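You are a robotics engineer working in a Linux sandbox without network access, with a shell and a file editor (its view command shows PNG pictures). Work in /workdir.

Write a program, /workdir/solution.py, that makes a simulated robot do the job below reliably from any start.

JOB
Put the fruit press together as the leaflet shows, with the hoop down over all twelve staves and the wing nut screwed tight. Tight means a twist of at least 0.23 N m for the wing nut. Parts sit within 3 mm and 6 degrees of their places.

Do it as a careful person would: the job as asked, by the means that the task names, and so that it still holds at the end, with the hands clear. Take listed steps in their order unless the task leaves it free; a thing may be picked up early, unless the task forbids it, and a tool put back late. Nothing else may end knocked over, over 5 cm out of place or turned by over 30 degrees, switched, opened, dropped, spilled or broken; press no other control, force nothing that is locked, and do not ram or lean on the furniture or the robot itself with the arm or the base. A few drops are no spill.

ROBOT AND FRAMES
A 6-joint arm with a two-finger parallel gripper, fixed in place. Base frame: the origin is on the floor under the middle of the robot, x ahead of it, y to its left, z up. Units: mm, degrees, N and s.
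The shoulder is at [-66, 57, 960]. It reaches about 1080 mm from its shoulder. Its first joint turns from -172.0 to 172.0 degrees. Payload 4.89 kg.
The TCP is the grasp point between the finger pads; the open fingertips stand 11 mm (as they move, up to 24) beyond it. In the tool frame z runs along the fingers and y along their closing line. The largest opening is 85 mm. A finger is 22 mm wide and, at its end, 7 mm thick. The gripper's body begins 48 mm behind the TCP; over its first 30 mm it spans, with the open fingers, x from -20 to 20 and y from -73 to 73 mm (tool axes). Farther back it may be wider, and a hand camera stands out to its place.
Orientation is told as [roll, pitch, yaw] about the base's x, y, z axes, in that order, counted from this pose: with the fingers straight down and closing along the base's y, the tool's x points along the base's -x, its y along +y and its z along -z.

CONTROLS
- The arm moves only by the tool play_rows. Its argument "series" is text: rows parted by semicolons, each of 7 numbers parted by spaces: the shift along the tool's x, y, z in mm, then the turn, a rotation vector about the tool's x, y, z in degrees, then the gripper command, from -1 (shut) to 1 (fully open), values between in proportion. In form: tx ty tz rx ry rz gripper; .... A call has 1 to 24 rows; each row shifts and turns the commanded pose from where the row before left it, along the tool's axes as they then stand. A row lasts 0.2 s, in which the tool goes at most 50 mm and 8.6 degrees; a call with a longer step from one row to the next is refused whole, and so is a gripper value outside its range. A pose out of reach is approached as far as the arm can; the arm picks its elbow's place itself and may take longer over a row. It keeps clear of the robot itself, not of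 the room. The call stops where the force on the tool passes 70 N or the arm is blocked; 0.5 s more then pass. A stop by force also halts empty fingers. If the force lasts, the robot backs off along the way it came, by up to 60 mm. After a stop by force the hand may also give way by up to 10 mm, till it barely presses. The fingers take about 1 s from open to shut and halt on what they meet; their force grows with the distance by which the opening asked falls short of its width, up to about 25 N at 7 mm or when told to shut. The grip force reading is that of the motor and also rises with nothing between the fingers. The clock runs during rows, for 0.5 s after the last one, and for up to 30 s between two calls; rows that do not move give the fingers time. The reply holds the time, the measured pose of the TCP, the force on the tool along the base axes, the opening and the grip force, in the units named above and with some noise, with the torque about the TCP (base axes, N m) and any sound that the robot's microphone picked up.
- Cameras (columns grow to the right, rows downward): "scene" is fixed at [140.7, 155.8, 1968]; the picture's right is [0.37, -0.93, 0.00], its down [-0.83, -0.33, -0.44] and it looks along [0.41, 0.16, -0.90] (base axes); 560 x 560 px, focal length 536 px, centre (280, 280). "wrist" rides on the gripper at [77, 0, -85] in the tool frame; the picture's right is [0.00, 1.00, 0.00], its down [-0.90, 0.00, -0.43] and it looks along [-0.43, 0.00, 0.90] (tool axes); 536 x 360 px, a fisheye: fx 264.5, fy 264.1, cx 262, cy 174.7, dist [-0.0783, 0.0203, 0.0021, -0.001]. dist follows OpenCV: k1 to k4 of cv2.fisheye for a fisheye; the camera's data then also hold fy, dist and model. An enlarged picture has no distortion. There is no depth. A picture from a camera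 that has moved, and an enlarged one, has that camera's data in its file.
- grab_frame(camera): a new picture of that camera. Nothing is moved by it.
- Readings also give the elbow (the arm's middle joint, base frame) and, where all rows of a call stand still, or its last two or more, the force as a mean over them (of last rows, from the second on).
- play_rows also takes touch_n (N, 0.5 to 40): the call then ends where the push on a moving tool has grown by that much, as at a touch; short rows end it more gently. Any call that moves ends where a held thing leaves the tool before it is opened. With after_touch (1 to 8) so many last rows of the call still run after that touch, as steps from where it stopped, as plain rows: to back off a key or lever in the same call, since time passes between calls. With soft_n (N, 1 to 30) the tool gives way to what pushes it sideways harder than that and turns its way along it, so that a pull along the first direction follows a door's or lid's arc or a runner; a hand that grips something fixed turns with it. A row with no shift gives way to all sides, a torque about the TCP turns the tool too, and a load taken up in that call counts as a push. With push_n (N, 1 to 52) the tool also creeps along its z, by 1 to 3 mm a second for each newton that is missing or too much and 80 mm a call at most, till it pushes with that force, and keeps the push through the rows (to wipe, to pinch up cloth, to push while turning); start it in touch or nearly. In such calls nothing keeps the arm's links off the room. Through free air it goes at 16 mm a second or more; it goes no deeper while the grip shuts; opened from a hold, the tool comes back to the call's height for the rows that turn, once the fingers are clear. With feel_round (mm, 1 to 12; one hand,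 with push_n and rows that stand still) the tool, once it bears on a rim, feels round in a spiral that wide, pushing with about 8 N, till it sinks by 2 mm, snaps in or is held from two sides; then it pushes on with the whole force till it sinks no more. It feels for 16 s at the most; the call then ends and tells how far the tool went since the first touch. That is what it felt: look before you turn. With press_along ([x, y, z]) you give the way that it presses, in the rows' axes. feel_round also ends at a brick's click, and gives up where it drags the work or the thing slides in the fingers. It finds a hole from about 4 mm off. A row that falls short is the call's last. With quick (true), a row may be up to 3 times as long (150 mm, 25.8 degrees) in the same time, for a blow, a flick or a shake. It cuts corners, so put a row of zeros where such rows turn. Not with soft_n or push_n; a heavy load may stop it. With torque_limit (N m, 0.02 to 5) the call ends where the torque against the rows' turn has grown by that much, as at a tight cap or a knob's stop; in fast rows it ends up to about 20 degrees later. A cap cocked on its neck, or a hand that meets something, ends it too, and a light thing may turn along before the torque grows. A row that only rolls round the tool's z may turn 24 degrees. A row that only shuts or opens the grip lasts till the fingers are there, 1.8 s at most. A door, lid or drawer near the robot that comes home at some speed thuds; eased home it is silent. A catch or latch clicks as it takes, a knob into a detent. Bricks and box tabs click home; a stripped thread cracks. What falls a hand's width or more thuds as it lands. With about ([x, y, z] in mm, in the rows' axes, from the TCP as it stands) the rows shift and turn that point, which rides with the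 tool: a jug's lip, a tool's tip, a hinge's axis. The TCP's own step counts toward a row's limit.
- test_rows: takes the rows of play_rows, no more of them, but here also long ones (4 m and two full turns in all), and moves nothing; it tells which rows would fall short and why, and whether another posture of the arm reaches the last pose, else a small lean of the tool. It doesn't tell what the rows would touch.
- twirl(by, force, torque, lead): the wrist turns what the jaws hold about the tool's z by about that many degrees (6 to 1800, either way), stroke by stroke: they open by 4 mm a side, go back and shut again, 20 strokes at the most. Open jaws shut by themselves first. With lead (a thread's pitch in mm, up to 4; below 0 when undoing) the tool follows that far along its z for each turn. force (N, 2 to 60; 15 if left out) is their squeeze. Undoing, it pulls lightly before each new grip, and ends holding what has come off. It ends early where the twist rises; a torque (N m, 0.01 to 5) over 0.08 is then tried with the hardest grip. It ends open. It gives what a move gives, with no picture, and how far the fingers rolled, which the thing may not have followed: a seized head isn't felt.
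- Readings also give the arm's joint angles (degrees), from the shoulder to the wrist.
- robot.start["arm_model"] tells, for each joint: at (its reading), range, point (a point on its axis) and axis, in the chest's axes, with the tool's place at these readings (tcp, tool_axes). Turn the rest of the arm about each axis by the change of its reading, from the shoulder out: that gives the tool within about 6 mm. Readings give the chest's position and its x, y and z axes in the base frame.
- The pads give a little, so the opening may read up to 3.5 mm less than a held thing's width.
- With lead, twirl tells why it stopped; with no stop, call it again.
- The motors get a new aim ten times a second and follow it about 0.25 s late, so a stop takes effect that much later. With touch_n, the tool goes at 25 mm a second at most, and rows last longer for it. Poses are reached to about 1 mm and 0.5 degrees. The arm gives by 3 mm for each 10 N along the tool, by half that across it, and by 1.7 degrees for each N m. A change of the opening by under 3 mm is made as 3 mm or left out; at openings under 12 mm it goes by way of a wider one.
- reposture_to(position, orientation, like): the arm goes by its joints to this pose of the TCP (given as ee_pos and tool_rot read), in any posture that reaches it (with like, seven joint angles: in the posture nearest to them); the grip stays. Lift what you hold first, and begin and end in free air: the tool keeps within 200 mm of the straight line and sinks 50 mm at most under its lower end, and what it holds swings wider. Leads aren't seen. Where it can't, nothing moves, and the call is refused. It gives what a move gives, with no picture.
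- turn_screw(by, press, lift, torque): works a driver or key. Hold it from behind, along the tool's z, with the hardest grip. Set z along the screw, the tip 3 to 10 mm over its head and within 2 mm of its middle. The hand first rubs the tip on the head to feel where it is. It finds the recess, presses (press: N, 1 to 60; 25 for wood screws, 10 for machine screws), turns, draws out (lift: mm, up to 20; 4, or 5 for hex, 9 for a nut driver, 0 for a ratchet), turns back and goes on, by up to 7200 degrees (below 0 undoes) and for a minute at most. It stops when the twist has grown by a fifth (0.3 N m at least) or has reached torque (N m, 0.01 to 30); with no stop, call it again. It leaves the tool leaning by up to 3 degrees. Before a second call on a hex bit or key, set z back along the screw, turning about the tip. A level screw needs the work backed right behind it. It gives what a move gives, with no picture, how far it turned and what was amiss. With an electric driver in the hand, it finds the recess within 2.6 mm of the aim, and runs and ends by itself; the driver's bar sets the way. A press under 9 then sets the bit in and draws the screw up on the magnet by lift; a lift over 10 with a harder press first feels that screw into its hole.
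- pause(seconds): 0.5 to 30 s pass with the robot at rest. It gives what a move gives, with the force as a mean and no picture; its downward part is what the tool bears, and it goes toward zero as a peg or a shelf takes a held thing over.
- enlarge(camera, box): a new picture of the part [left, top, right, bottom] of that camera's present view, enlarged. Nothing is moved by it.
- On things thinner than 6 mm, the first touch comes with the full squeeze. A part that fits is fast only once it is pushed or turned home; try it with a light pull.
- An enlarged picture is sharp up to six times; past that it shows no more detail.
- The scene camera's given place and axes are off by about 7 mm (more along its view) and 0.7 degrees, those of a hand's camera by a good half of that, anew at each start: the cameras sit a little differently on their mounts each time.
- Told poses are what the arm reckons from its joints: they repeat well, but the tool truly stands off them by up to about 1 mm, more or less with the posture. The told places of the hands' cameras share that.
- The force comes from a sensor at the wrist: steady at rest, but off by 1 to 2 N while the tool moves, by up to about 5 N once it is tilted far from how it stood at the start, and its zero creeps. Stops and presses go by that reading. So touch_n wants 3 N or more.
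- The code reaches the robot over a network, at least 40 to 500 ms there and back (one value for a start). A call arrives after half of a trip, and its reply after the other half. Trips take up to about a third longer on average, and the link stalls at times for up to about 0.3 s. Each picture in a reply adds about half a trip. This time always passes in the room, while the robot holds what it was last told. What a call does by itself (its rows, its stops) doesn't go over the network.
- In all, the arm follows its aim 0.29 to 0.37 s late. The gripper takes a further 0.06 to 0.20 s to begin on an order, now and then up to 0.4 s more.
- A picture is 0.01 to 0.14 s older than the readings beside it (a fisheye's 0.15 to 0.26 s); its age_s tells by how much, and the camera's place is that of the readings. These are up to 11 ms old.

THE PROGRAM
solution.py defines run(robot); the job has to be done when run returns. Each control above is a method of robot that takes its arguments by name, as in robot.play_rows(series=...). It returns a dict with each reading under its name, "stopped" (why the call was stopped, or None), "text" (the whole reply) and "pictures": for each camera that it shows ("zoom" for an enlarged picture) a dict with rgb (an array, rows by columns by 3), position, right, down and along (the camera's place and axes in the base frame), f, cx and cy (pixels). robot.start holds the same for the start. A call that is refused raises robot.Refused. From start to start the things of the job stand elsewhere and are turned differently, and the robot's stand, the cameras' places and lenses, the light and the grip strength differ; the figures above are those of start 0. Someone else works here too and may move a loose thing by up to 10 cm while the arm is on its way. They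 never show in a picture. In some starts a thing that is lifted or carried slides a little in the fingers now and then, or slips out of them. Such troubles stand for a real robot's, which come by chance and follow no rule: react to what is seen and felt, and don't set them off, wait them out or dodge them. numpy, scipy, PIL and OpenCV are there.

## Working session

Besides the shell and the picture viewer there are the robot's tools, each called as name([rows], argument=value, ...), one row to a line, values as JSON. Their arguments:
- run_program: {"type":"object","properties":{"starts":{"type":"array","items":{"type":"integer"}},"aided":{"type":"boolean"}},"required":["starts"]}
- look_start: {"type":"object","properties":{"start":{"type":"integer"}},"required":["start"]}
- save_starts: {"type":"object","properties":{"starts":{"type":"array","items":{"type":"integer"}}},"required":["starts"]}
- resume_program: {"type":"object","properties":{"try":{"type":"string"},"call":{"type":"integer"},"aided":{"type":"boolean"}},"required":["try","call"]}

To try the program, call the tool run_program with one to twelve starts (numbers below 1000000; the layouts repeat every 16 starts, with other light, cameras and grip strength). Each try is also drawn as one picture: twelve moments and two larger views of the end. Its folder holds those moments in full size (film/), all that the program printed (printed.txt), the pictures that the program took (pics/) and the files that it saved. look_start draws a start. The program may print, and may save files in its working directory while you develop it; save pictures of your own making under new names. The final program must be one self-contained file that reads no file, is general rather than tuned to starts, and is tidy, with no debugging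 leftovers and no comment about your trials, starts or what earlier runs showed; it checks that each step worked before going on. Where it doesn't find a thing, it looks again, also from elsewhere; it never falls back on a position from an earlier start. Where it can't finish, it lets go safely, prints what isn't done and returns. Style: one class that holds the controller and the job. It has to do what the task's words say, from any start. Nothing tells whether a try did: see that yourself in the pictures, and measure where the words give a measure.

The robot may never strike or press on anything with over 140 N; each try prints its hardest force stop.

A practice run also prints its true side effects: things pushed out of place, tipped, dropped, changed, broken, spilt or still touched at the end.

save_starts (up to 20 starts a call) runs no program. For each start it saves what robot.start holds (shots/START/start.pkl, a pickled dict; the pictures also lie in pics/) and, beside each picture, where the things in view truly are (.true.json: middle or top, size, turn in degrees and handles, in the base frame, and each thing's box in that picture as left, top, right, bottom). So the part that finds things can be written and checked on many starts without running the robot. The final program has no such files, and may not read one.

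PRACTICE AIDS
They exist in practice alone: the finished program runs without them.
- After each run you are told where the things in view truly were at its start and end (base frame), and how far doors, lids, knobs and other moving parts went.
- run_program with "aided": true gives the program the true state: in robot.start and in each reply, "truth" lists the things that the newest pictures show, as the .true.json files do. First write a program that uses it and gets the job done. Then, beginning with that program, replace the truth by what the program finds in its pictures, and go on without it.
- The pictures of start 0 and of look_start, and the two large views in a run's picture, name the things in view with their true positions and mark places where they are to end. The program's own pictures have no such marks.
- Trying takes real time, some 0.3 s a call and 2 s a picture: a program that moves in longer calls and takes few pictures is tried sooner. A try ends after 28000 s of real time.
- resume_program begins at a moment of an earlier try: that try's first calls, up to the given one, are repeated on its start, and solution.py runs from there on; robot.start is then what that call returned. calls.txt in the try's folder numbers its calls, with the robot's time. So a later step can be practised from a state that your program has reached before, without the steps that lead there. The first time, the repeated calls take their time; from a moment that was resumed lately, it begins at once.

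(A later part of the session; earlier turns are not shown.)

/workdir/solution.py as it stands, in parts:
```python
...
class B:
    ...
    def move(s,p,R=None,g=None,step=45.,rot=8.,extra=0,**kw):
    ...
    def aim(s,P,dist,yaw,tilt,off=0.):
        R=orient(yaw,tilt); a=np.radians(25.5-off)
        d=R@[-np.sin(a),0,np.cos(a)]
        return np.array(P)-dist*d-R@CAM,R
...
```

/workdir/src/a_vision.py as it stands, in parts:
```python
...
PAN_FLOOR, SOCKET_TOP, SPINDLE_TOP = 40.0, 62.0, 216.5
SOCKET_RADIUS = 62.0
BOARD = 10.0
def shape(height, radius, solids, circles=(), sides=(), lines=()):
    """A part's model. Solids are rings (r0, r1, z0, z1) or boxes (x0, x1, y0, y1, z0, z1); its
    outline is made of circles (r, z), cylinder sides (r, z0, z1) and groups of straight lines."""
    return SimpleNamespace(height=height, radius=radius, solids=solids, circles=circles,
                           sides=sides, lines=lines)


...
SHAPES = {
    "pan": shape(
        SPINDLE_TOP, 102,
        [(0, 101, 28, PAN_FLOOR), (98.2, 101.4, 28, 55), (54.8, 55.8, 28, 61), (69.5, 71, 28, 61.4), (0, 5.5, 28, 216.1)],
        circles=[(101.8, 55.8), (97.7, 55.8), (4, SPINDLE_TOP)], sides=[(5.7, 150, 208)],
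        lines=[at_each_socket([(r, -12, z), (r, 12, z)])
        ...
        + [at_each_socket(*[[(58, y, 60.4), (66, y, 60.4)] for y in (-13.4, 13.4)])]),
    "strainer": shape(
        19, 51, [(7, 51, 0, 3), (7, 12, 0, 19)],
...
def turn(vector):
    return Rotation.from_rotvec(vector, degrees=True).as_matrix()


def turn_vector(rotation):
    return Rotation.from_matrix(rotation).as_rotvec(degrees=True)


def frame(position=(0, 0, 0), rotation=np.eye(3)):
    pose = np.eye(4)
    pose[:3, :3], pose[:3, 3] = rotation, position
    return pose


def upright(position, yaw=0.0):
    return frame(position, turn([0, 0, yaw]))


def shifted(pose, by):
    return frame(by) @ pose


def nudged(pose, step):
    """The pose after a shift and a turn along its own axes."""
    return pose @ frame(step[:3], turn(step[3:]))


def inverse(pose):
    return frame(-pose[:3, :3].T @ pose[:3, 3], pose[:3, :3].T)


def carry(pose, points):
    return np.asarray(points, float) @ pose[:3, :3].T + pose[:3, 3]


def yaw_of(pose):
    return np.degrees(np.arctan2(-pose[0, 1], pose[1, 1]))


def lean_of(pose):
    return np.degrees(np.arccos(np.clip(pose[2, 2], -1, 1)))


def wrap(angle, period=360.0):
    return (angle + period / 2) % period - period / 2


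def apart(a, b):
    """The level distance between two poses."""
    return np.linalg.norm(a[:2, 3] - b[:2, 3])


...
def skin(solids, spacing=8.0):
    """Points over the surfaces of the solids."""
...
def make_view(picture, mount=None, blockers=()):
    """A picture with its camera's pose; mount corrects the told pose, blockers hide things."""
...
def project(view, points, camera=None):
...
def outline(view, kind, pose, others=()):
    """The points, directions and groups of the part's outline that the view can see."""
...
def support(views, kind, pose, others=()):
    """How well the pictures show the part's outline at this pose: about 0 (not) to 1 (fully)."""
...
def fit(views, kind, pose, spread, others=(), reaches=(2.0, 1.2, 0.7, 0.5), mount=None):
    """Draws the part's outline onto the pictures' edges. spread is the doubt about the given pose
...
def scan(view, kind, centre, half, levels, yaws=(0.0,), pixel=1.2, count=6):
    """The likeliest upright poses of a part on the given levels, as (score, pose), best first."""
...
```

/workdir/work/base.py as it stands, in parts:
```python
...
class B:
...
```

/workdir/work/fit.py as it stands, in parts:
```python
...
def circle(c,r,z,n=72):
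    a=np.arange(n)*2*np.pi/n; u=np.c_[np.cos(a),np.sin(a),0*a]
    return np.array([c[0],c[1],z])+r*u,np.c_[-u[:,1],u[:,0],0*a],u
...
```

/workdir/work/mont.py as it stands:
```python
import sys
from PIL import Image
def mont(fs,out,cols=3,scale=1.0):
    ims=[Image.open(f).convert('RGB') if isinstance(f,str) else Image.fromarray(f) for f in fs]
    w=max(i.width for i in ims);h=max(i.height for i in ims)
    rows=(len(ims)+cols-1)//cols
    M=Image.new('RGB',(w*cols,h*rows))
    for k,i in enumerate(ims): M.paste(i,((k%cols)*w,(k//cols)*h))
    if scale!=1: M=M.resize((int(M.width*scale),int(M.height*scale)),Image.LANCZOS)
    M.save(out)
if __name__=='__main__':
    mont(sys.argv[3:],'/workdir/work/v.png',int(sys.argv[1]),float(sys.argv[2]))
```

View /workdir/work/v.png

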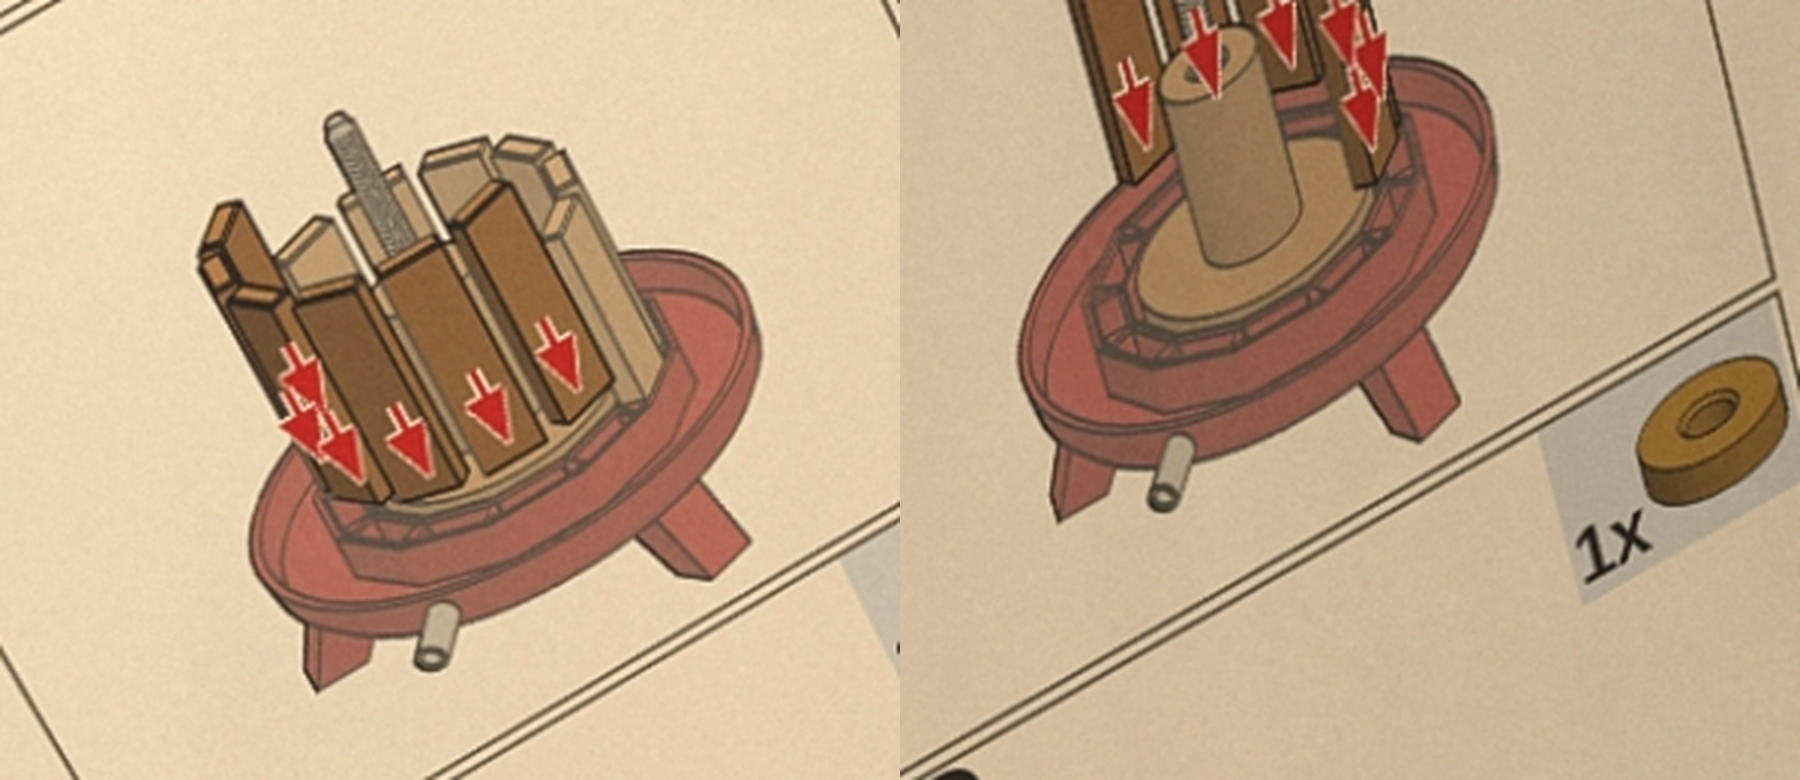

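```bash
cd /workdir
python - <<'EOF'
s=open('/workdir/src/a_vision.py').read()
s=s.replace('''    return Rotation.from_rotvec(vector, degrees=True).as_matrix()
''','''    return cv2.Rodrigues(np.radians(np.array(vector, float)))[0]
''')
s=s.replace('''    "strainer": shape(''','''    "spout": shape(
        48, 128, [(100, 128, -5, 5, 37, 47)],
        lines=[[[(104, y, 42), (126, y, 42)]] for y in (-6, 6)] + [[[(128, -5, 45), (128, 5, 45)]]]),
    "strainer": shape(''')
open('/workdir/src/a_vision.py','w').write(s)
EOF
cat > src/b_robot.py <<'EOF'


# --------------------------------------------------------------------------- hand and arm

DOWNWARD = np.diag([-1.0, 1.0, -1.0])
OPEN = 85.0


def pointing(yaw, tilt):
    """The tool's axes: fingers down, the hand leaning by tilt to its camera's side, which is -x
    at yaw 0."""
    return turn([0, 0, yaw]) @ turn([0, -tilt, 0]) @ DOWNWARD


def fingertip(width):
    """How far the fingertips stand beyond the TCP."""
    return np.sqrt(57.5 ** 2 - (width / 2 - 5.5) ** 2) - 33


@lru_cache(maxsize=None)
def hand_solids(width):
    half, tip = width / 2, fingertip(width)
    crank = np.radians(30) - np.arcsin((half - 5.5) / 57.5)
    knuckle = np.array([30.6 + 32 * np.cos(crank), -84 + 32 * np.sin(crank)])
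    finger = [(-11, 11, half, half + 7.5, tip - 38, tip), (-11, 11, half, half + 14, tip - 45, tip - 16),
              (-14, 14, half + 2, half + 31, tip - 58, tip - 33), (-14, 14, 25, knuckle[0], -92, -72)]
    finger += [(-14, 14, y - 7, y + 7, z - 7, z + 7)
               for y, z in np.linspace(knuckle, [half + 25.5, tip - 52], 5)]
    finger += [(-20, 20, y - 6, y + 6, z - 7, z + 7)
               for y, z in np.linspace([12.7, -78], [half + 7, tip - 45], 5)]
    return finger + [(x0, x1, -y1, -y0, z0, z1) for x0, x1, y0, y1, z0, z1 in finger] + [
        (-20, 20, -32, 32, -80, -52), (0, 38, -242, -75), (62, 103, -14, 14, -116, -76),
        (30, 70, -14, 14, -135, -100), (-70, -38, -15, 15, -128, -88)]


@lru_cache(maxsize=None)
def hand_skin(width):
    return skin(hand_solids(width), 9.0)


def read_arm(start):
    """The arm's joints, without the one that does not move."""
    model = {name: np.array(value) for name, value in start["arm_model"].items()}
    moving = np.linalg.norm(model["axis"], axis=1) > 0.5
    return SimpleNamespace(
        chest=frame(start["chest position"], np.array(start["chest axes"]).T), moving=moving,
        at=model["at"][moving], points=model["point"][moving], axes=model["axis"][moving],
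        limits=model["range"][moving] + [14, -14], tool=frame(model["tcp"], model["tool_axes"].T))


def chain(arm, angles):
    """The joints' points and axes and the tool's pose at these angles."""
    pose, points, axes = arm.chest, [], []
    for point, axis, angle in zip(arm.points, arm.axes, angles - arm.at):
        points.append(carry(pose, point))
        axes.append(pose[:3, :3] @ axis)
        rotation = turn(axis * angle)
        pose = pose @ frame(point - rotation @ point, rotation)
    return np.array(points), np.array(axes), pose @ arm.tool


def polar(arm, point):
    """A point's distance and bearing from the arm's first axis."""
    x, y = np.asarray(point)[:2] - carry(arm.chest, arm.points[0])[:2]
    return np.hypot(x, y), np.degrees(np.arctan2(y, x))


def wrist_yaw(arm, pose):
    """The tool's yaw, counted so that the last joint stays within its range."""
    neutral = polar(arm, pose[:3, 3])[1] - 15
    return neutral + wrap(yaw_of(pose) - neutral)


def posture(arm, pose):
    """The joint angles that reach the pose well within their ranges, or None."""
    home = arm.chest @ arm.tool
    swing = polar(arm, pose[:3, 3])[1] - polar(arm, home[:3, 3])[1]
    angles = arm.at + [swing, 0, 0, 0, 0, swing - wrist_yaw(arm, pose) + wrist_yaw(arm, home)]
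    for _ in range(14):
        points, axes, tool = chain(arm, angles)
        miss = np.r_[pose[:3, 3] - tool[:3, 3], 5 * turn_vector(pose[:3, :3] @ tool[:3, :3].T)]
        if np.linalg.norm(miss) < 1:
            return angles if 30 < abs(angles[4]) < 150 else None
        slopes = np.c_[np.radians(np.cross(axes, tool[:3, 3] - points)), 5 * axes]
        step = np.linalg.solve(slopes @ slopes.T + 0.02 * np.eye(6), slopes @ miss)
        angles = np.clip(angles + step / max(1, np.abs(step).max() / 25), *arm.limits.T)
    return None


def wrist_points(arm, angles):
    """Points along the middle of the forearm and the wrist."""
    points, axes, _ = chain(arm, angles)
    corners = [*points[2:5], points[5] - 100 * axes[5]]
    return np.vstack([np.linspace(a, b, 6) for a, b in zip(corners, corners[1:])])


def blend(arm, start, goal, share):
    """A pose between two others, on an arc round the arm's first axis."""
    ends = [[*polar(arm, pose[:3, 3]), pose[2, 3], wrist_yaw(arm, pose)] for pose in (start, goal)]
    radius, bearing, z, yaw = np.average(ends, 0, [1 - share, share])
    first, last = (turn([0, 0, -end[3]]) @ pose[:3, :3] for end, pose in zip(ends, (start, goal)))
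    position = carry(arm.chest, arm.points[0]) * [1, 1, 0] + turn([0, 0, bearing]) @ [radius, 0, z]
    return frame(position, turn([0, 0, yaw]) @ first @ turn(share * turn_vector(first.T @ last)))


def steps_between(start, goal, length, angle):
    """Poses from start to goal in a straight line, no farther apart than this length and angle."""
    shift, twist = goal[:3, 3] - start[:3, 3], turn_vector(start[:3, :3].T @ goal[:3, :3])
    count = int(max(np.linalg.norm(shift) / length, np.linalg.norm(twist) / angle)) + 1
    return [frame(start[:3, 3] + shift * i / count, start[:3, :3] @ turn(twist * i / count))
            for i in range(1, count + 1)]


# ---------------------------------------------------------------------------------- the job

def grip(width, opening, height, tilts, back=0.0, side=0.0):
    """How a part is held: its width, the opening on the way to it, the height of the fingers'
    lowest corner over its underside, the hand's possible tilts, and how far the fingertips stand
    from its axis, away from the camera and along the closing line."""
    return SimpleNamespace(width=width, opening=opening, height=height, tilts=tilts, back=back, side=side)


def hold(part, how, yaw, tilt):
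    """The tool's pose for this grip on an upright part."""
    rotation = pointing(0, tilt)
    tips = np.array([how.back, how.side, how.height + 11 * abs(np.sin(np.radians(tilt)))])
    return upright(part[:3, 3], yaw) @ frame(tips - fingertip(how.width) * rotation[:, 2], rotation)


def step(name, kind, seat, entry, how):
    """A step of the leaflet: the part's seat on the pan and the height at which it is threaded."""
    return SimpleNamespace(name=name, kind=kind, seat=seat, entry=entry, how=how)


def leaflet():
    def on_spindle(name, kind, z, how):
        return step(name, kind, upright([0, 0, z]), SPINDLE_TOP, how)

    steps = [on_spindle("strainer disc", "strainer", PAN_FLOOR, grip(24, 44, 5.5, (40,), back=5)),
             on_spindle("ram", "ram", 43, grip(42, 62, 65, (30, 35), back=5))]
    for i in range(12):
        seat = upright([0, 0, 0], 90 + 30 * i) @ upright([SOCKET_RADIUS, 0, PAN_FLOOR], 90)
        steps.append(step(f"stave {i + 1}", "stave", seat, SOCKET_TOP, grip(10, 28, 86, (25,), back=4.5)))
    steps.append(on_spindle("hoop", "hoop", 132, grip(5, 20, 16.5, (0, 10), side=71.5)))
    for i, tilts in enumerate([(28, 35), (10, 25, 35), (10, 25, 35)]):
        steps.append(on_spindle(f"block {i + 1}", "block", 133 + 18 * i, grip(54, 70, 3, tilts)))
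    steps.append(on_spindle("washer", "washer", 187, grip(40, 56, 1.5, (0, 10, 25))))
    steps.append(on_spindle("wing nut", "nut", 197, grip(28, 44, 4, (0, 15, 25))))
    return steps


SEEN = 0.42
YAWS = {"pan": np.arange(0, 30, 5.0), "stave": np.arange(0, 180, 15.0), "nut": np.arange(0, 180, 12.0)}


class FruitPress:
    """Drives the robot and assembles the press."""

    def __init__(self, robot):
        self.robot = robot
        self.arm = read_arm(robot.start)
        self.note(robot.start)
        self.aim, self.opening = self.tool, OPEN
        self.lens = make_view(robot.start["pictures"]["wrist"])
        self.camera = inverse(self.tool) @ self.lens.told
        self.mount = np.zeros(6)
        self.level = self.arm.chest[2, 3] - 60
        self.pan = None
        self.steps = leaflet()
        self.loose, self.fixtures, self.seated = [], [], []
        self.back_edge = -np.inf
        self.held = None

    # ------------------------------------------------------------------------------ motion

    def note(self, reply):
        rotation = Rotation.from_euler("xyz", reply["tool_rot"], degrees=True).as_matrix()
        self.tool = frame(reply["ee_pos"], rotation @ DOWNWARD)
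        self.width = reply["gripper_width"]
        self.force, self.moment = np.array(reply["force"]), np.array(reply["moment"])
        self.angles = np.array(reply["joint angles"])[self.arm.moving]

    def play(self, poses, **options):
        """Moves through the poses; tells whether the last one was reached."""
        for first in range(0, len(poses), 24):
            rows = []
            for pose in poses[first:first + 24]:
                change, self.aim = inverse(self.aim) @ pose, pose
                rows.append([*change[:3, 3], *turn_vector(change[:3, :3]), 2 * self.opening / OPEN - 1])
            reply = self.robot.play_rows(
                series="; ".join(" ".join(f"{value:.4f}" for value in row) for row in rows), **options)
            self.note(reply)
            if reply["stopped"] or np.linalg.norm(self.tool[:3, 3] - self.aim[:3, 3]) > 8:
                self.aim = self.tool
                return False
        return True

    def go(self, *goals, stride=35.0, **options):
        """Moves in straight lines through the goals and comes to rest."""
        poses = []
        for start, goal in zip([self.aim, *goals], goals):
            poses += steps_between(start, goal, stride, 8.0)
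        return self.play(poses + [goals[-1]] * 2, **options)

    def set_jaws(self, opening):
        self.opening = opening
        self.play([self.aim] * 3)

    def within_reach(self, pose):
        """The nearest pose on the same bearing that the arm reaches."""
        radius, bearing = polar(self.arm, pose[:3, 3])
        way = turn([0, 0, bearing]) @ [np.sign(500 - radius), 0, 0]
        for length in range(0, 400, 15):
            if posture(self.arm, shifted(pose, way * length)) is not None:
                return shifted(pose, way * length)
        return pose

    def overhead(self, pose):
        """The pose raised till the hand and what it holds pass over the spindle."""
        points = hand_skin(10)
        if self.held:
            points = np.vstack([points, carry(self.held.pose, skin(SHAPES[self.held.kind].solids, 30))])
        lack = self.level + SPINDLE_TOP + 20 - carry(pose, points)[:, 2].min()
        return shifted(pose, [0, 0, max(lack, 0)])

    def travel(self, goal):
        """Goes up, across over everything, and down to the goal."""
        start, end = self.overhead(self.aim), self.overhead(goal)
        turning = abs(wrist_yaw(self.arm, start) - wrist_yaw(self.arm, end))
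        count = int(max(apart(start, end) / 100, turning / 23)) + 1
        way = [self.within_reach(self.overhead(blend(self.arm, start, end, i / count)))
               for i in range(count + 1)]
        return self.go(*way, goal, stride=40.0)

    # ------------------------------------------------------------------------------ seeing

    def look(self, point, radius):
        """An enlarged picture of the surroundings of a point."""
        camera = nudged(self.tool @ self.camera, self.mount)
        half = max(45.0, self.lens.f * np.arctan(radius / np.linalg.norm(point - camera[:3, 3])))
        size = np.array(self.lens.rgb.shape[1::-1])
        middle = np.clip(project(self.lens, point, camera), 0, size)
        box = np.r_[np.maximum(middle - half, 0), np.minimum(middle + half, size)]
        picture = self.robot.enlarge(camera="wrist", box=[int(v) for v in box])["pictures"]["zoom"]
        return make_view(picture, self.mount, [(self.tool, hand_solids(round(self.width)))])

    def vantage(self, point, away, slant=10, swing=0):
        """A pose from which the camera sees the point; it comes from the robot's side, or swung
        round from there, and slants as little as the arm's reach allows."""
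        yaw = polar(self.arm, point)[1] + swing
        sight = turn([0, -18, 0])[:, 2]
        for slant in range(slant, 50, 5):
            rotation = pointing(yaw, slant - 18)
            pose = self.overhead(frame(point - rotation @ (self.camera[:3, 3] + away * sight), rotation))
            if posture(self.arm, pose) is not None:
                return pose
        return self.within_reach(pose)

    def view_of(self, point, radius, away, slant=10, swing=0):
        self.travel(self.vantage(point, away, slant, swing))
        return self.look(point, radius)

    def bodies(self, without=None):
        """Everything known to stand on the table."""
        bodies = [(part.pose, SHAPES[part.kind].solids) for part in self.loose if part is not without]
        return bodies + self.fixtures + self.press_bodies()

    def press_bodies(self):
        bodies = [(self.pan, SHAPES["pan"].solids + SHAPES["spout"].solids)]
        return bodies + [(self.pan @ done.seat, SHAPES[done.kind].solids) for done in self.seated]

    def survey(self, forward=480.0, swing=0):
        """Overlapping views of the whole table, each with the point that it is aimed at."""
        spots = [carry(self.arm.chest, [forward, y, 0]) * [1, 1, 0] + [0, 0, self.level]
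                 for y in range(-200, 801, 200)]
        if self.tool[1, 3] > np.mean(spots, 0)[1]:
            spots.reverse()
        return [(self.view_of(spot, 300, 440, swing=swing), spot) for spot in spots]

    def spot_pan(self, view, centre, half, levels):
        """The pan's likeliest pose in one view, with its support."""
        options = [(0.0, None)]
        for _, rough in scan(view, "pan", centre, half, levels, YAWS["pan"], pixel=2.5, count=2):
            nearby = rough[2, 3] + np.array([-6, 0, 6])
            for _, pose in scan(view, "pan", rough[:3, 3], 8, nearby, YAWS["pan"], count=1):
                pose = fit([view], "pan", pose, [3, 3, 6, 0, 0, 3])
                options.append((support([view], "pan", pose), pose))
        return max(options, key=lambda option: option[0])

    def calibrate(self, rough):
        """Measures the pan and the camera's mount from all round; tells whether the views agree."""
        views, poses = [], []
        for away, slant, swing in ((330, 10, -75), (260, 35, -20), (380, 10, 30), (280, 30, 70)):
            view = self.view_of(carry(rough, [0, 0, 70]), 140, away, slant, swing)
            score, pose = self.spot_pan(view, rough[:3, 3], 110, [rough[2, 3]])
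            if score > SEEN:
                views, poses, rough = views + [view], poses + [pose], pose
        if len(views) < 3:
            return False
        slopes = np.vstack([np.c_[np.eye(3), -view.told[:3, :3]] for view in views] + [0.2 * np.eye(6)[3:]])
        places = np.r_[np.concatenate([pose[:3, 3] for pose in poses]), np.zeros(3)]
        solution = np.linalg.lstsq(slopes, places, rcond=None)[0]
        mount = np.r_[solution[3:], np.zeros(3)]
        for view in views:
            view.pose = nudged(view.told, mount)
        pan = fit(views, "pan", upright(solution[:3], yaw_of(rough)), [3, 3, 5, 0, 0, 3],
                  reaches=(2.0, 1.4, 1.0, 0.7, 0.5), mount=mount)
        if min(support([view], "pan", pan) for view in views) < SEEN:
            return False
        self.mount, self.level = mount, pan[2, 3]
        self.pan = max((pan @ upright([0, 0, 0], angle) for angle in range(0, 360, 30)),
                       key=lambda pose: support(views, "spout", pose))
        return True

    def find_press(self):
        """Finds the pan, calibrates the camera on it, and notes where the other parts lie."""
        for forward, swing in ((480, 0), (380, 40), (580, -30)):
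            sights = self.survey(forward, swing)
            levels = self.level + np.arange(-48, 49, 12)
            for view, spot in sorted(sights, key=lambda sight: abs(sight[1][1] - 250)):
                score, rough = self.spot_pan(view, spot, 220, levels)
                if score > SEEN and (self.calibrate(rough) or self.calibrate(rough)):
                    for view, _ in sights:
                        view.pose = nudged(view.told, self.mount)
                    self.take_stock(sights, 260, dict.fromkeys(step.kind for step in self.steps))
                    self.fixtures = [(part.pose, [(-30, 30, -14, 14, 0, 18)])
                                     for part in self.loose if part.kind == "stave"]
                    return
        raise RuntimeError("the pan was not found")

    def refit(self, views, kind, pose, others):
        """A part's pose drawn onto the views, with its support."""
        tipping = 1.5 if kind == "stave" else 0
        pose = fit(views, kind, pose, [3, 3, 1, tipping, tipping, 8 if kind in YAWS else 0], others)
        return support(views, kind, pose, others), pose

    def take_stock(self, sights, half, kinds):
        """Searches the views for parts of these kinds and notes the ones that they bear out."""
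        press, found = self.press_bodies(), []
        for kind in kinds:
            guesses = [guess for view, spot in sights for guess in scan(
                view, kind, spot, half, self.level + np.array([0, BOARD]), YAWS.get(kind, (0.0,)),
                count=24 if kind == "stave" else 6)]
            tried = []
            for score, pose in sorted(guesses, key=lambda guess: -guess[0]):
                if score < 0.4 or any(np.linalg.norm(pose - other) < 6 for other in tried) \
                        or apart(pose, self.pan) < 100:
                    continue
                tried.append(pose)
                views = [view for view, spot in sights if np.linalg.norm(spot[:2] - pose[:2, 3]) < half + 30]
                score, pose = self.refit(views or [sights[0][0]], kind, pose, press)
                if score > SEEN - 0.07:
                    found.append(SimpleNamespace(kind=kind, pose=pose, score=score))
        for part in sorted(found, key=lambda part: -part.score):
            wanted = sum(step.kind == part.kind for step in self.steps[len(self.seated):])
            if sum(other.kind == part.kind for other in self.loose) < wanted and not any(
                    apart(part.pose, other.pose) < 0.5 * (SHAPES[part.kind].radius + SHAPES[other.kind].radius)
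                    for other in self.loose):
                self.loose.append(part)
        self.back_edge = max([self.back_edge, self.pan[0, 3] + 120]
                             + [part.pose[0, 3] + SHAPES[part.kind].radius + 8 for part in self.loose])

    def assemble(self):
        self.find_press()


def run(robot):
    FruitPress(robot).assemble()
EOF
cat > src/dev.py <<'EOF'


# ======================================================================= DEV ONLY
import pickle, time, traceback
np.set_printoptions(suppress=True, precision=1, linewidth=200)


def short(v):
    if isinstance(v, np.ndarray) and v.shape == (4, 4):
        lean = lean_of(v)
        return f"<{v[0,3]:.1f},{v[1,3]:.1f},{v[2,3]:.1f} y{yaw_of(v):.1f} l{min(lean,180-lean):.1f}>"
    if isinstance(v, SimpleNamespace):
        if hasattr(v, 'rgb'): return f"view{getattr(v,'n','')}"
        if hasattr(v, 'name'): return v.name
        if hasattr(v, 'kind'): return f"{v.kind}{short(v.pose)}" + (f"s{v.score:.2f}" if hasattr(v, 'score') else '')
        return 'ns'
    if isinstance(v, (float, np.floating)): return f"{v:.2f}"
    if isinstance(v, (list, tuple)):
        return '[' + ','.join(short(x) for x in v[:6]) + (',..' if len(v) > 6 else '') + ']'
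    return str(v)[:60]


class Spy:
    def __init__(s, robot): s.r = robot; s.start = robot.start; s.Refused = robot.Refused; s.n = 0; s.last = robot.start; s.t = 0
    def __getattr__(s, name):
        def call(**kw):
            s.n += 1
            r = getattr(s.r, name)(**kw); s.last = r; s.t = r.get('time', s.t)
            if r.get('stopped') or name in ('twirl',) or 'sound' in r['text'] or 'hear' in r['text']:
                print(f"      #{s.n} {name} stopped={r.get('stopped')}", {k: v for k, v in r.items() if k not in ('stopped','text','time','ee_pos','tool_rot','force','moment','gripper_width','gripper_force','joint angles','elbow','pictures','chest position','chest axes','truth',"joints allow a turn about the tool's z of")})
            return r
        return call


class Dev(FruitPress):
    def __init__(s, robot):
        s.depth = 0; s.log = []; s.t0 = time.time()
        super().__init__(Spy(robot))
    def play(s, poses, **o):
        ok = super().play(poses, **o)
        e = inverse(s.tool) @ poses[-1]
        if VERBOSE or not ok or o:
            print('  ' * s.depth + f"#{s.robot.n} t{s.robot.t:.0f} play{o if o else ''} n{len(poses)} ok={ok} {short(s.tool)} err{s.tool[:3,3]-poses[-1][:3,3]}{turn_vector(e[:3,:3])} F{s.force} M[{s.moment[0]:.2f} {s.moment[1]:.2f} {s.moment[2]:.2f}] w{s.width}")
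        return ok
    def look(s, point, radius):
        v = super().look(point, radius); v.n = len(s.log)
        ok, jpg = cv2.imencode('.png', v.rgb)
        s.log.append(dict(png=jpg, told=v.told, f=v.f, centre=v.centre, tool=s.tool, width=s.width, mount=s.mount.copy(), point=point, call=s.robot.n, pan=s.pan, held=s.held and (s.held.kind, s.held.pose), nseated=len(s.seated), loose=[(p.kind, p.pose) for p in s.loose]))
        return v
    def state(s):
        return {k: v for k, v in s.__dict__.items() if k not in ('robot', 'log', 'lens', 'depth', 't0')}


def traced_method(name):
    inner = getattr(FruitPress, name)
    def method(s, *a, **k):
        if name in CHECKPOINTS:
            pickle.dump(s.state(), open(f'state_{s.robot.n:04d}.pkl', 'wb'))
        if name in HEADS: print('  ' * s.depth + f"#{s.robot.n} t{s.robot.t:.0f} real{time.time()-s.t0:.0f} > {name}({','.join(short(x) for x in a)})")
        s.depth += 1
        try: r = inner(s, *a, **k)
        finally: s.depth -= 1
        print('  ' * s.depth + f"#{s.robot.n} {name}({','.join(short(x) for x in a[:3])}) = {short(r)}" + (f"  pan{short(s.pan)} mount{np.round(s.mount,2).tolist()}" if name == 'calibrate' else ''))
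        if name == 'take_stock': print('  ' * s.depth + '  loose', ' '.join(short(p) for p in s.loose))
        return r
    return method


VERBOSE = False
CHECKPOINTS = ('fit_in', 'place', 'tighten')
HEADS = ('fit_in', 'pick', 'place', 'tighten', 'find_press', 'take_stock')
QUIET = ('note', 'play', 'go', 'set_jaws', 'within_reach', 'overhead', 'travel', 'look', 'vantage', 'view_of', 'bodies', 'press_bodies', 'refit', 'room', 'survey', 'seat_of', 'over_seat', 'gap')
for _name, _f in list(vars(FruitPress).items()):
    if callable(_f) and not _name.startswith('_') and _name not in QUIET:
        setattr(Dev, _name, traced_method(_name))
RESUME = None
MAIN = lambda d: d.assemble()
#EXTRA#


def run(robot):
    if RESUME is not None:
        st = pickle.loads(RESUME)
        d = Dev.__new__(Dev); d.depth = 0; d.log = []; d.t0 = time.time(); d.__dict__.update(st)
        d.robot = Spy(robot); d.robot.n = RESUME_CALL
        d.lens = make_view(robot.grab_frame(camera='wrist')['pictures']['wrist']); d.robot.n += 1
        d.steps = leaflet(); d.seated = d.steps[:len(d.seated)]
    else:
        d = Dev(robot)
    try:
        MAIN(d)
    except Exception:
        print(traceback.format_exc())
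    finally:
        print('END real', time.time() - d.t0, 'sim', d.robot.t, 'calls', d.robot.n, 'pics', len(d.log))
        pickle.dump(d.log, open('log.pkl', 'wb'))
EOF
cat > work/build.py <<'EOF'
"""build.py            -> final solution
   build.py dev [extra.py] [state.pkl] -> dev build"""
import sys,re
s=open('/workdir/src/a_vision.py').read()+open('/workdir/src/b_robot.py').read()
if len(sys.argv)>1:
    extra=''
    for a in sys.argv[2:]:
        if a.endswith('.py'): extra+=open(a).read()+'\n'
        elif a.endswith('.pkl'): extra+=f"RESUME = {open(a,'rb').read()!r}\nRESUME_CALL = {int(re.findall(r'state_(\d+)',a)[0])}\n"
        else: extra+=a+'\n'
    s+=open('/workdir/src/dev.py').read().replace('#EXTRA#',extra)
open('/workdir/solution.py','w').write(s)
compile(s,'solution.py','exec')
EOF
python work/build.py dev && python - <<'EOF'
import pickle,time,sys
sys.path.insert(0,'/workdir')
from solution import *
st=pickle.load(open('/workdir/shots/0/start.pkl','rb'))
arm=read_arm(st)
for p,y,t in [((500,200,1200),0,0),((695,612,1020),90,25),((695,712,1020),90,25),((290,-142,1000),0,35),((290,-142,1000),90,35),((500,200,1000),-90,25),((500,200,1000),180,25)]:
    t0=time.time(); a=posture(arm,frame(p,pointing(y,t))); print(p,y,t,a,round(time.time()-t0,4))
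print(len(hand_skin(10)),len(hand_solids(10)))
EOF
```

```text
(500, 200, 1200) 0 0 [ 8.4 -3.1 84.7 81.5 90.   8.3] 0.0014
(695, 612, 1020) 90 25 [ 29.3  47.8  46.4 107.   68.4 -58.3] 0.0013
(695, 712, 1020) 90 25 None 0.0033
(290, -142, 1000) 0 35 [-109.8  -63.5  142.9   66.1   57.3 -113.8] 0.0016
(290, -142, 1000) 90 35 None 0.0037
(500, 200, 1000) -90 25 [ 19.9   7.3 104.6 102.9 113.4 111.8] 0.001
(500, 200, 1000) 180 25 None 0.0036
2558 33
```

```bash
cd /workdir && python - <<'EOF'
import pickle,time,sys,json,glob
sys.path.insert(0,'/workdir')
from solution import *
S=leaflet()
for n in range(16):
    st=pickle.load(open(f'/workdir/shots/{n}/start.pkl','rb'))
    arm=read_arm(st)
    T=json.load(open(glob.glob(f'/workdir/shots/{n}/pics/*scene.true.json')[0]))
    if n==0: print(str(T)[:400])
    things=T if isinstance(T,list) else T.get('things',T)
    P=[t.get('middle',t.get('top')) for t in things if 'stave' in t['name']]
    P=max(P,key=lambda p:polar(arm,p)[0])
    out=[]
    for tilt in (25,30):
      for up in (0,45):
        a=posture(arm,shifted(hold(upright([P[0],P[1],910]),S[2].how,90,tilt),[0,0,up])); out.append(None if a is None else round(a[2]))
    print(n,P,round(polar(arm,P)[0]),out)
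EOF
```

```text
{'time_s': 0.0, 'things': [{'name': 'fruit press pan', 'centre': [609.0, 256.0, 1008.0], 'size': [204.0, 230.0, 217.0], 'yaw': -96.0, 'tilt': 0, 'foot_top_z': [900.0, 1117.0], 'box': [274, 240, 371, 336]}, {'name': 'beech stave', 'centre': [515.0, 612.0, 962.0], 'size': [26.0, 10.0, 105.0], 'yaw': -90.0, 'tilt': 0, 'foot_top_z': [910.0, 1015.0], 'box': [135, 251, 158, 279]}, {'name': 'beech stave'Traceback (most recent call last):
  File "<stdin>", line 12, in <module>
  File "<stdin>", line 12, in <lambda>
  File "/workdir/solution.py", line 434, in polar
    x, y = np.asarray(point)[:2] - carry(arm.chest, arm.points[0])[:2]
           ~~~~~~~~~~~~~~~~~^^^^
IndexError: too many indices for array: array is 0-dimensional, but 1 were indexed
```

run_program(starts=[0,1,14])

```text
start 0: the program ran to its end; ended at 39 s after 20 calls; force stops 0; side effects: none; picture: runs/008_start0/film.png
truly, at the start (base frame, mm): fruit press pan middle [609.0, 256.0, 1008.0], turned -96.0 degrees; beech stave middle [515.0, 612.0, 962.0], turned -90.0 degrees; beech stave middle [515.0, 555.0, 962.0], turned -90.0 degrees; beech stave middle [515.0, 498.0, 962.0], turned -90.0 degrees; beech stave middle [575.0, 612.0, 962.0], turned -90.0 degrees; beech stave middle [575.0, 555.0, 962.0], turned -90.0 degrees; beech stave middle [575.0, 498.0, 962.0], turned -90.0 degrees; beech stave middle [635.0, 612.0, 962.0], turned -90.0 degrees; beech stave middle [635.0, 555.0, 962.0], turned -90.0 degrees; beech stave middle [635.0, 498.0, 962.0], turned -90.0 degrees; beech stave middle [695.0, 612.0, 962.0], turned -90.0 degrees; beech stave middle [695.0, 555.0, 962.0], turned -90.0 degrees; beech stave middle [695.0, 498.0, 962.0], turned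 -90.0 degrees; strainer disc middle [478.0, 55.0, 919.0], turned -85.0 degrees; pressing ram middle [517.0, -93.0, 955.0], turned -90.0 degrees; basket hoop middle [673.0, -71.0, 924.0], turned -90.0 degrees
truly, at the end (base frame, mm): fruit press pan middle [609.0, 256.0, 1008.0], turned -96.0 degrees; beech stave middle [515.0, 612.0, 962.0], turned -90.0 degrees; beech stave middle [515.0, 555.0, 962.0], turned -90.0 degrees; beech stave middle [515.0, 498.0, 962.0], turned -90.0 degrees; beech stave middle [575.0, 612.0, 962.0], turned -90.0 degrees; beech stave middle [575.0, 555.0, 962.0], turned -90.0 degrees; beech stave middle [575.0, 498.0, 962.0], turned -90.0 degrees; beech stave middle [635.0, 612.0, 962.0], turned -90.0 degrees; beech stave middle [635.0, 555.0, 962.0], turned -90.0 degrees; beech stave middle [635.0, 498.0, 962.0], turned -90.0 degrees; beech stave middle [695.0, 612.0, 962.0], turned -90.0 degrees; beech stave middle [695.0, 555.0, 962.0], turned -90.0 degrees; beech stave middle [695.0, 498.0, 962.0], turned -90.0 degrees; strainer disc middle [478.0, 55.0, 919.0], turned -85.0 degrees; pressing ram middle [517.0, -93.0, 955.0], turned -90.0 degrees; basket hoop middle [673.0, -71.0, 924.0], turned -90.0 degrees
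  #0 t0 real0 > find_press()
    #12 spot_pan(view3,[479.9 200.  899.9],220) = [0.70,<619.6,257.9,896.2 y24.4 l0.0>]
      #14 spot_pan(view6,[619.6 257.9 896.2],110) = [0.79,<622.9,256.3,895.6 y24.4 l0.0>]
      #16 spot_pan(view7,[622.9 256.3 895.6],110) = [0.83,<622.5,258.3,895.8 y24.5 l0.0>]
      #18 spot_pan(view8,[622.5 258.3 895.8],110) = [0.75,<618.8,258.0,895.4 y25.1 l0.0>]
      #20 spot_pan(view9,[618.8 258.  895.4],110) = [0.78,<617.7,257.8,895.7 y24.4 l0.0>]
    #20 calibrate(<619.6,257.9,896.2 y24.4 l0.0>) = True  pan<620.2,255.6,898.7 y174.4 l0.0> mount[-1.68, 0.43, -3.57, 0.08, -0.11, -0.12]
    #20 t39 real34 > take_stock([[view0,[479.9 800.  899.9]],[view1,[479.9 600.  899.9]],[view2,[479.9 400.  899.9]],[view3,[479.9 200.  899.9]],[view4,[479.9   0.  899.9]],[view5,[ 479.9 -200.   899.9]]],260,{'strainer': None, 'ram': None, 'stave': None, 'hoop': None,)
    #20 take_stock([[view0,[479.9 800.  899.9]],[view1,[479.9 600.  899.9]],[view2,[479.9 400.  899.9]],[view3,[479.9 200.  899.9]],[view4,[479.9   0.  899.9]],[view5,[ 479.9 -200.   899.9]]],260,{'strainer': None, 'ram': None, 'stave': None, 'hoop': None,) = None
      loose washer<508.7,726.9,897.7 y-0.0 l0.0>s0.70 stave<575.2,498.5,907.9 y90.4 l0.3>s0.70 block<634.2,84.9,908.5 y-0.0 l0.0>s0.69 block<500.6,418.5,908.7 y-0.0 l0.0>s0.69 hoop<673.0,-70.2,909.5 y-0.0 l0.0>s0.69 stave<637.1,499.3,908.8 y90.5 l1.9>s0.68 ram<517.7,-92.3,908.9 y-0.0 l0.0>s0.66 stave<515.2,498.8,908.4 y90.7 l0.5>s0.65 stave<514.9,612.5,907.8 y90.0 l0.3>s0.62 stave<575.1,612.7,907.6 y90.1 l0.4>s0.60 stave<515.4,555.9,907.5 y89.3 l0.5>s0.60 strainer<478.4,55.9,908.8 y-0.0 l0.0>s0.60 block<715.7,68.0,908.4 y-0.0 l0.0>s0.59 stave<695.7,556.0,907.3 y91.1 l0.4>s0.54 stave<575.2,555.6,907.5 y89.8 l0.3>s0.53 nut<684.8,428.6,907.8 y135.8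 l0.0>s0.50 stave<634.4,612.2,906.9 y90.2 l0.6>s0.46 stave<634.3,555.4,906.6 y90.7 l0.6>s0.46 stave<626.9,-150.1,908.7 y0.5 l1.6>s0.45 stave<705.8,503.6,898.9 y90.8 l2.1>s0.43
  #20 find_press() = None
#20 assemble() = None
END real 60.35856318473816 sim 38.6 calls 20 pics 10

start 1: the program ran to its end; ended at 44 s after 20 calls; force stops 0; side effects: none; picture: runs/008_start1/film.png
truly, at the start (base frame, mm): fruit press pan middle [570.0, 238.0, 1008.0], turned -93.0 degrees; beech stave middle [515.0, 612.0, 962.0], turned -90.0 degrees; beech stave middle [515.0, 555.0, 962.0], turned -90.0 degrees; beech stave middle [515.0, 498.0, 962.0], turned -90.0 degrees; beech stave middle [575.0, 612.0, 962.0], turned -90.0 degrees; beech stave middle [575.0, 555.0, 962.0], turned -90.0 degrees; beech stave middle [575.0, 498.0, 962.0], turned -90.0 degrees; beech stave middle [635.0, 612.0, 962.0], turned -90.0 degrees; beech stave middle [635.0, 555.0, 962.0], turned -90.0 degrees; beech stave middle [635.0, 498.0, 962.0], turned -90.0 degrees; beech stave middle [695.0, 612.0, 962.0], turned -90.0 degrees; beech stave middle [695.0, 555.0, 962.0], turned -90.0 degrees; beech stave middle [695.0, 498.0, 962.0], turned -90.0 degrees; strainer disc middle [517.0, 43.0, 919.0], turned -90.0 degrees; pressing ram middle [526.0, -102.0, 955.0], turned 77.0 degrees; basket hoop middle [673.0, -71.0, 924.0], turned -90.0 degrees
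truly, at the end (base frame, mm): fruit press pan middle [570.0, 238.0, 1008.0], turned -93.0 degrees; beech stave middle [515.0, 612.0, 962.0], turned -90.0 degrees; beech stave middle [515.0, 555.0, 962.0], turned -90.0 degrees; beech stave middle [515.0, 498.0, 962.0], turned -90.0 degrees; beech stave middle [575.0, 612.0, 962.0], turned -90.0 degrees; beech stave middle [575.0, 555.0, 962.0], turned -90.0 degrees; beech stave middle [575.0, 498.0, 962.0], turned -90.0 degrees; beech stave middle [635.0, 612.0, 962.0], turned -90.0 degrees; beech stave middle [635.0, 555.0, 962.0], turned -90.0 degrees; beech stave middle [635.0, 498.0, 962.0], turned -90.0 degrees; beech stave middle [695.0, 612.0, 962.0], turned -90.0 degrees; beech stave middle [695.0, 555.0, 962.0], turned -90.0 degrees; beech stave middle [695.0, 498.0, 962.0], turned -90.0 degrees; strainer disc middle [517.0, 43.0, 919.0], turned -90.0 degrees; pressing ram middle [526.0, -102.0, 955.0], turned 77.0 degrees; basket hoop middle [673.0, -71.0, 924.0], turned -90.0 degrees
  #0 t0 real0 > find_press()
    #12 spot_pan(view2,[479.9 200.1 899.9],220) = [0.66,<579.8,240.6,899.7 y26.9 l0.0>]
      #14 spot_pan(view6,[579.8 240.6 899.7],110) = [0.80,<582.9,239.0,898.9 y26.9 l0.0>]
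      #16 spot_pan(view7,[582.9 239.  898.9],110) = [0.82,<581.3,240.1,899.6 y27.0 l0.0>]
      #18 spot_pan(view8,[581.3 240.1 899.6],110) = [0.75,<579.3,240.2,899.1 y26.6 l0.0>]
      #20 spot_pan(view9,[579.3 240.2 899.1],110) = [0.70,<578.8,239.2,899.3 y26.9 l0.0>]
    #20 calibrate(<579.8,240.6,899.7 y26.9 l0.0>) = True  pan<580.7,238.3,898.9 y176.4 l0.0> mount[-1.01, -2.14, -0.22, -0.19, -0.23, 0.41]
    #20 t43 real38 > take_stock([[view0,[ 479.9 -199.9  899.9]],[view1,[479.9   0.1 899.9]],[view2,[479.9 200.1 899.9]],[view3,[479.9 400.1 899.9]],[view4,[479.9 600.1 899.9]],[view5,[479.9 800.1 899.9]]],260,{'strainer': None, 'ram': None, 'stave': None, 'hoop': None,)
    #20 take_stock([[view0,[ 479.9 -199.9  899.9]],[view1,[479.9   0.1 899.9]],[view2,[479.9 200.1 899.9]],[view3,[479.9 400.1 899.9]],[view4,[479.9 600.1 899.9]],[view5,[479.9 800.1 899.9]]],260,{'strainer': None, 'ram': None, 'stave': None, 'hoop': None,) = None
      loose washer<427.3,403.2,898.4 y-0.0 l0.0>s0.66 block<626.4,66.6,908.7 y-0.0 l0.0>s0.66 stave<575.1,498.1,908.5 y90.8 l0.3>s0.66 hoop<671.3,-71.4,909.7 y-0.0 l0.0>s0.63 block<714.4,66.2,909.0 y-0.0 l0.0>s0.60 stave<637.2,497.9,909.8 y90.8 l1.9>s0.58 ram<525.4,-101.8,909.8 y-0.0 l0.0>s0.57 block<626.3,397.6,909.3 y-0.0 l0.0>s0.52 stave<514.9,612.4,907.3 y90.9 l0.2>s0.52 stave<515.0,497.9,909.0 y89.5 l0.2>s0.51 stave<576.0,612.2,907.4 y88.8 l0.7>s0.51 stave<694.1,496.9,906.8 y90.8 l1.0>s0.50 strainer<516.6,43.5,909.2 y-0.0 l0.0>s0.50 stave<514.3,555.2,907.8 y91.1 l0.1>s0.47 stave<695.0,554.2,908.3 y91.0 l0.0>s0.46 stave<575.4,554.9,907.7 y91.2 l0.6>s0.46 stave<636.2,611.6,907.4 y89.0 l0.7>s0.43 stave<635.7,555.0,908.6 y90.0 l0.6>s0.43 stave<707.0,562.6,899.6 y92.2 l2.9>s0.39
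  #20 find_press() = None
#20 assemble() = None
END real 62.494797468185425 sim 43.1 calls 20 pics 10

start 14: the program ran to its end; ended at 41 s after 20 calls; force stops 0; side effects: none; picture: runs/008_start14/film.png
truly, at the start (base frame, mm): fruit press pan middle [498.0, 187.0, 1008.0], turned -97.0 degrees; beech stave middle [402.0, 551.0, 962.0], turned -89.0 degrees; beech stave middle [403.0, 494.0, 962.0], turned -89.0 degrees; beech stave middle [404.0, 437.0, 962.0], turned -89.0 degrees; beech stave middle [462.0, 552.0, 962.0], turned -89.0 degrees; beech stave middle [463.0, 495.0, 962.0], turned -89.0 degrees; beech stave middle [464.0, 438.0, 962.0], turned -89.0 degrees; beech stave middle [522.0, 554.0, 962.0], turned -89.0 degrees; beech stave middle [523.0, 497.0, 962.0], turned -89.0 degrees; beech stave middle [524.0, 440.0, 962.0], turned -89.0 degrees; beech stave middle [582.0, 555.0, 962.0], turned -89.0 degrees; beech stave middle [583.0, 498.0, 962.0], turned -89.0 degrees; beech stave middle [584.0, 441.0, 962.0], turned -89.0 degrees; strainer disc middle [398.0, -25.0, 919.0], turned -145.0 degrees; pressing ram middle [429.0, -204.0, 955.0], turned -174.0 degrees; basket hoop middle [574.0, -129.0, 924.0], turned -89.0 degrees
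truly, at the end (base frame, mm): fruit press pan middle [498.0, 187.0, 1008.0], turned -97.0 degrees; beech stave middle [402.0, 551.0, 962.0], turned -89.0 degrees; beech stave middle [403.0, 494.0, 962.0], turned -89.0 degrees; beech stave middle [404.0, 437.0, 962.0], turned -89.0 degrees; beech stave middle [462.0, 552.0, 962.0], turned -89.0 degrees; beech stave middle [463.0, 495.0, 962.0], turned -89.0 degrees; beech stave middle [464.0, 438.0, 962.0], turned -89.0 degrees; beech stave middle [522.0, 554.0, 962.0], turned -89.0 degrees; beech stave middle [523.0, 497.0, 962.0], turned -89.0 degrees; beech stave middle [524.0, 440.0, 962.0], turned -89.0 degrees; beech stave middle [582.0, 555.0, 962.0], turned -89.0 degrees; beech stave middle [583.0, 498.0, 962.0], turned -89.0 degrees; beech stave middle [584.0, 441.0, 962.0], turned -89.0 degrees; strainer disc middle [398.0, -25.0, 919.0], turned -145.0 degrees; pressing ram middle [429.0, -204.0, 955.0], turned -174.0 degrees; basket hoop middle [574.0, -129.0, 924.0], turned -89.0 degrees
  #0 t0 real0 > find_press()
    #12 spot_pan(view2,[480. 200. 900.],220) = [0.71,<506.2,191.0,908.7 y22.4 l0.0>]
      #14 spot_pan(view6,[506.2 191.  908.7],110) = [0.76,<513.8,189.5,908.5 y22.9 l0.0>]
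      #16 spot_pan(view7,[513.8 189.5 908.5],110) = [0.79,<504.6,191.2,907.7 y22.7 l0.0>]
      #18 spot_pan(view8,[504.6 191.2 907.7],110) = [0.73,<504.4,189.7,908.7 y23.5 l0.0>]
      #20 spot_pan(view9,[504.4 189.7 908.7],110) = [0.79,<504.0,182.0,907.9 y22.8 l0.0>]
    #20 calibrate(<506.2,191.0,908.7 y22.4 l0.0>) = True  pan<509.2,185.9,898.8 y172.4 l0.0> mount[-4.04, -1.63, 9.51, 0.2, -0.32, 0.16]
    #20 t40 real35 > take_stock([[view0,[ 480. -200.  900.]],[view1,[480.   0. 900.]],[view2,[480. 200. 900.]],[view3,[480. 400. 900.]],[view4,[480. 600. 900.]],[view5,[480. 800. 900.]]],260,{'strainer': None, 'ram': None, 'stave': None, 'hoop': None,)
    #20 take_stock([[view0,[ 480. -200.  900.]],[view1,[480.   0. 900.]],[view2,[480. 200. 900.]],[view3,[480. 400. 900.]],[view4,[480. 600. 900.]],[view5,[480. 800. 900.]]],260,{'strainer': None, 'ram': None, 'stave': None, 'hoop': None,) = None
      loose block<525.1,8.1,907.9 y-0.0 l0.0>s0.71 block<613.2,9.5,908.0 y-0.0 l0.0>s0.70 hoop<573.4,-129.4,908.7 y-0.0 l0.0>s0.70 washer<358.2,404.9,907.5 y-0.0 l0.0>s0.66 ram<429.0,-204.9,908.2 y-0.0 l0.0>s0.65 strainer<397.7,-25.2,908.0 y-0.0 l0.0>s0.62 stave<462.5,553.0,907.1 y91.9 l0.6>s0.61 stave<524.5,497.3,908.0 y91.2 l0.7>s0.61 stave<464.8,437.6,908.8 y91.5 l0.3>s0.60 stave<522.6,554.1,906.8 y92.0 l0.3>s0.58 stave<524.3,439.4,907.3 y91.3 l0.2>s0.58 stave<584.3,498.0,907.1 y91.7 l0.4>s0.57 block<418.4,626.5,897.2 y-0.0 l0.0>s0.57 stave<404.5,495.5,907.7 y90.1 l1.0>s0.54 stave<406.0,437.6,907.1 y89.9 l1.1>s0.53 stave<464.0,496.3,907.3 y91.4 l0.5>s0.52 stave<583.4,555.1,906.9 y91.9 l0.8>s0.52 stave<401.5,552.1,907.8 y92.4 l0.2>s0.51 stave<389.7,-444.0,898.9 y-0.2 l1.0>s0.49
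  #20 find_press() = None
#20 assemble() = None
END real 53.83445739746094 sim 40.2 calls 20 pics 10
```

```bash
cd /workdir && cat > work/ov.py <<'EOF'
import sys,pickle,time,glob; sys.path.insert(0,'/workdir/work')
from mont import mont
exec(open('/workdir/src/a_vision.py').read()+open('/workdir/src/b_robot.py').read())
np.set_printoptions(suppress=True,precision=1,linewidth=200)
def sp(v):
    return f"<{v[0,3]:.1f},{v[1,3]:.1f},{v[2,3]:.1f} y{yaw_of(v):.1f} l{lean_of(v):.1f}>"
def overlay(v,items,scale=2,others=()):
    im=cv2.resize(v.rgb,None,fx=scale,fy=scale,interpolation=cv2.INTER_CUBIC).copy()
    for kind,pose in items:
        pts,d,g=outline(v,kind,pose,others)
        if not len(pts): continue
        px=project(v,carry(pose,pts))
        for (x,y),gg in zip(px,g):
            cv2.circle(im,(int(round((x+.5)*scale-.5)),int(round((y+.5)*scale-.5))),1,[(0,255,0),(0,255,255),(255,0,255),(0,0,255)][gg%4],-1)
    return im
def load(run):
    d=sorted(glob.glob(f'/workdir/runs/{run}*'))[-1]
    return pickle.load(open(d+'/log.pkl','rb'))
def view(l,mount=None):
    t=l['told']
    return make_view(dict(rgb=cv2.imdecode(l['png'],1),position=t[:3,3],right=t[:3,0],down=t[:3,1],along=t[:3,2],f=l['f'],cx=l['centre'][0],cy=l['centre'][1]),l['mount'] if mount is None else np.array(mount,float),[(l['tool'],hand_solids(round(l['width'])))])
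EOF
cat > work/sv.py <<'EOF'
"""sv.py RUN COLS SCALE idx... : pictures of a run with what the program believed next"""
from ov import *
L=load(sys.argv[1]); S=leaflet(); ims=[]
for a in sys.argv[4:]:
    i=int(a.rstrip('r')); l=L[i]; v=view(l); n=L[min(i+1,len(L)-1)]; items=[]
    if not a.endswith('r'):
        items=list(n['loose'])
        if n['pan'] is not None: items+=[('pan',n['pan'])]
        if l['held'] and n['held']: items+=[(n['held'][0],l['tool']@n['held'][1])]
    im=overlay(v,items,float(sys.argv[3])); cv2.putText(im,f"{i} #{l['call']}",(5,18),0,.6,(0,0,255),2); ims.append(im)
mont(ims,'/workdir/work/v.png',int(sys.argv[2]))
EOF
python - <<'EOF'
import sys; sys.path.insert(0,'/workdir/work')
from ov import *
A=load('008_start1/'); B=load('008_start14')
mont([view(A[i]).rgb for i in (2,3,4)]+[view(B[i]).rgb for i in (0,3,4)],'/workdir/work/v.png',3,1.1)
EOF
```

```text
Traceback (most recent call last):
  File "<stdin>", line 3, in <module>
  File "/workdir/work/ov.py", line 18, in load
    return pickle.load(open(d+'/log.pkl','rb'))
                       ~~~~^^^^^^^^^^^^^^^^^^^
NotADirectoryError: [Errno 20] Not a directory: '/workdir/runs/008_start1/solution.py/log.pkl'
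```

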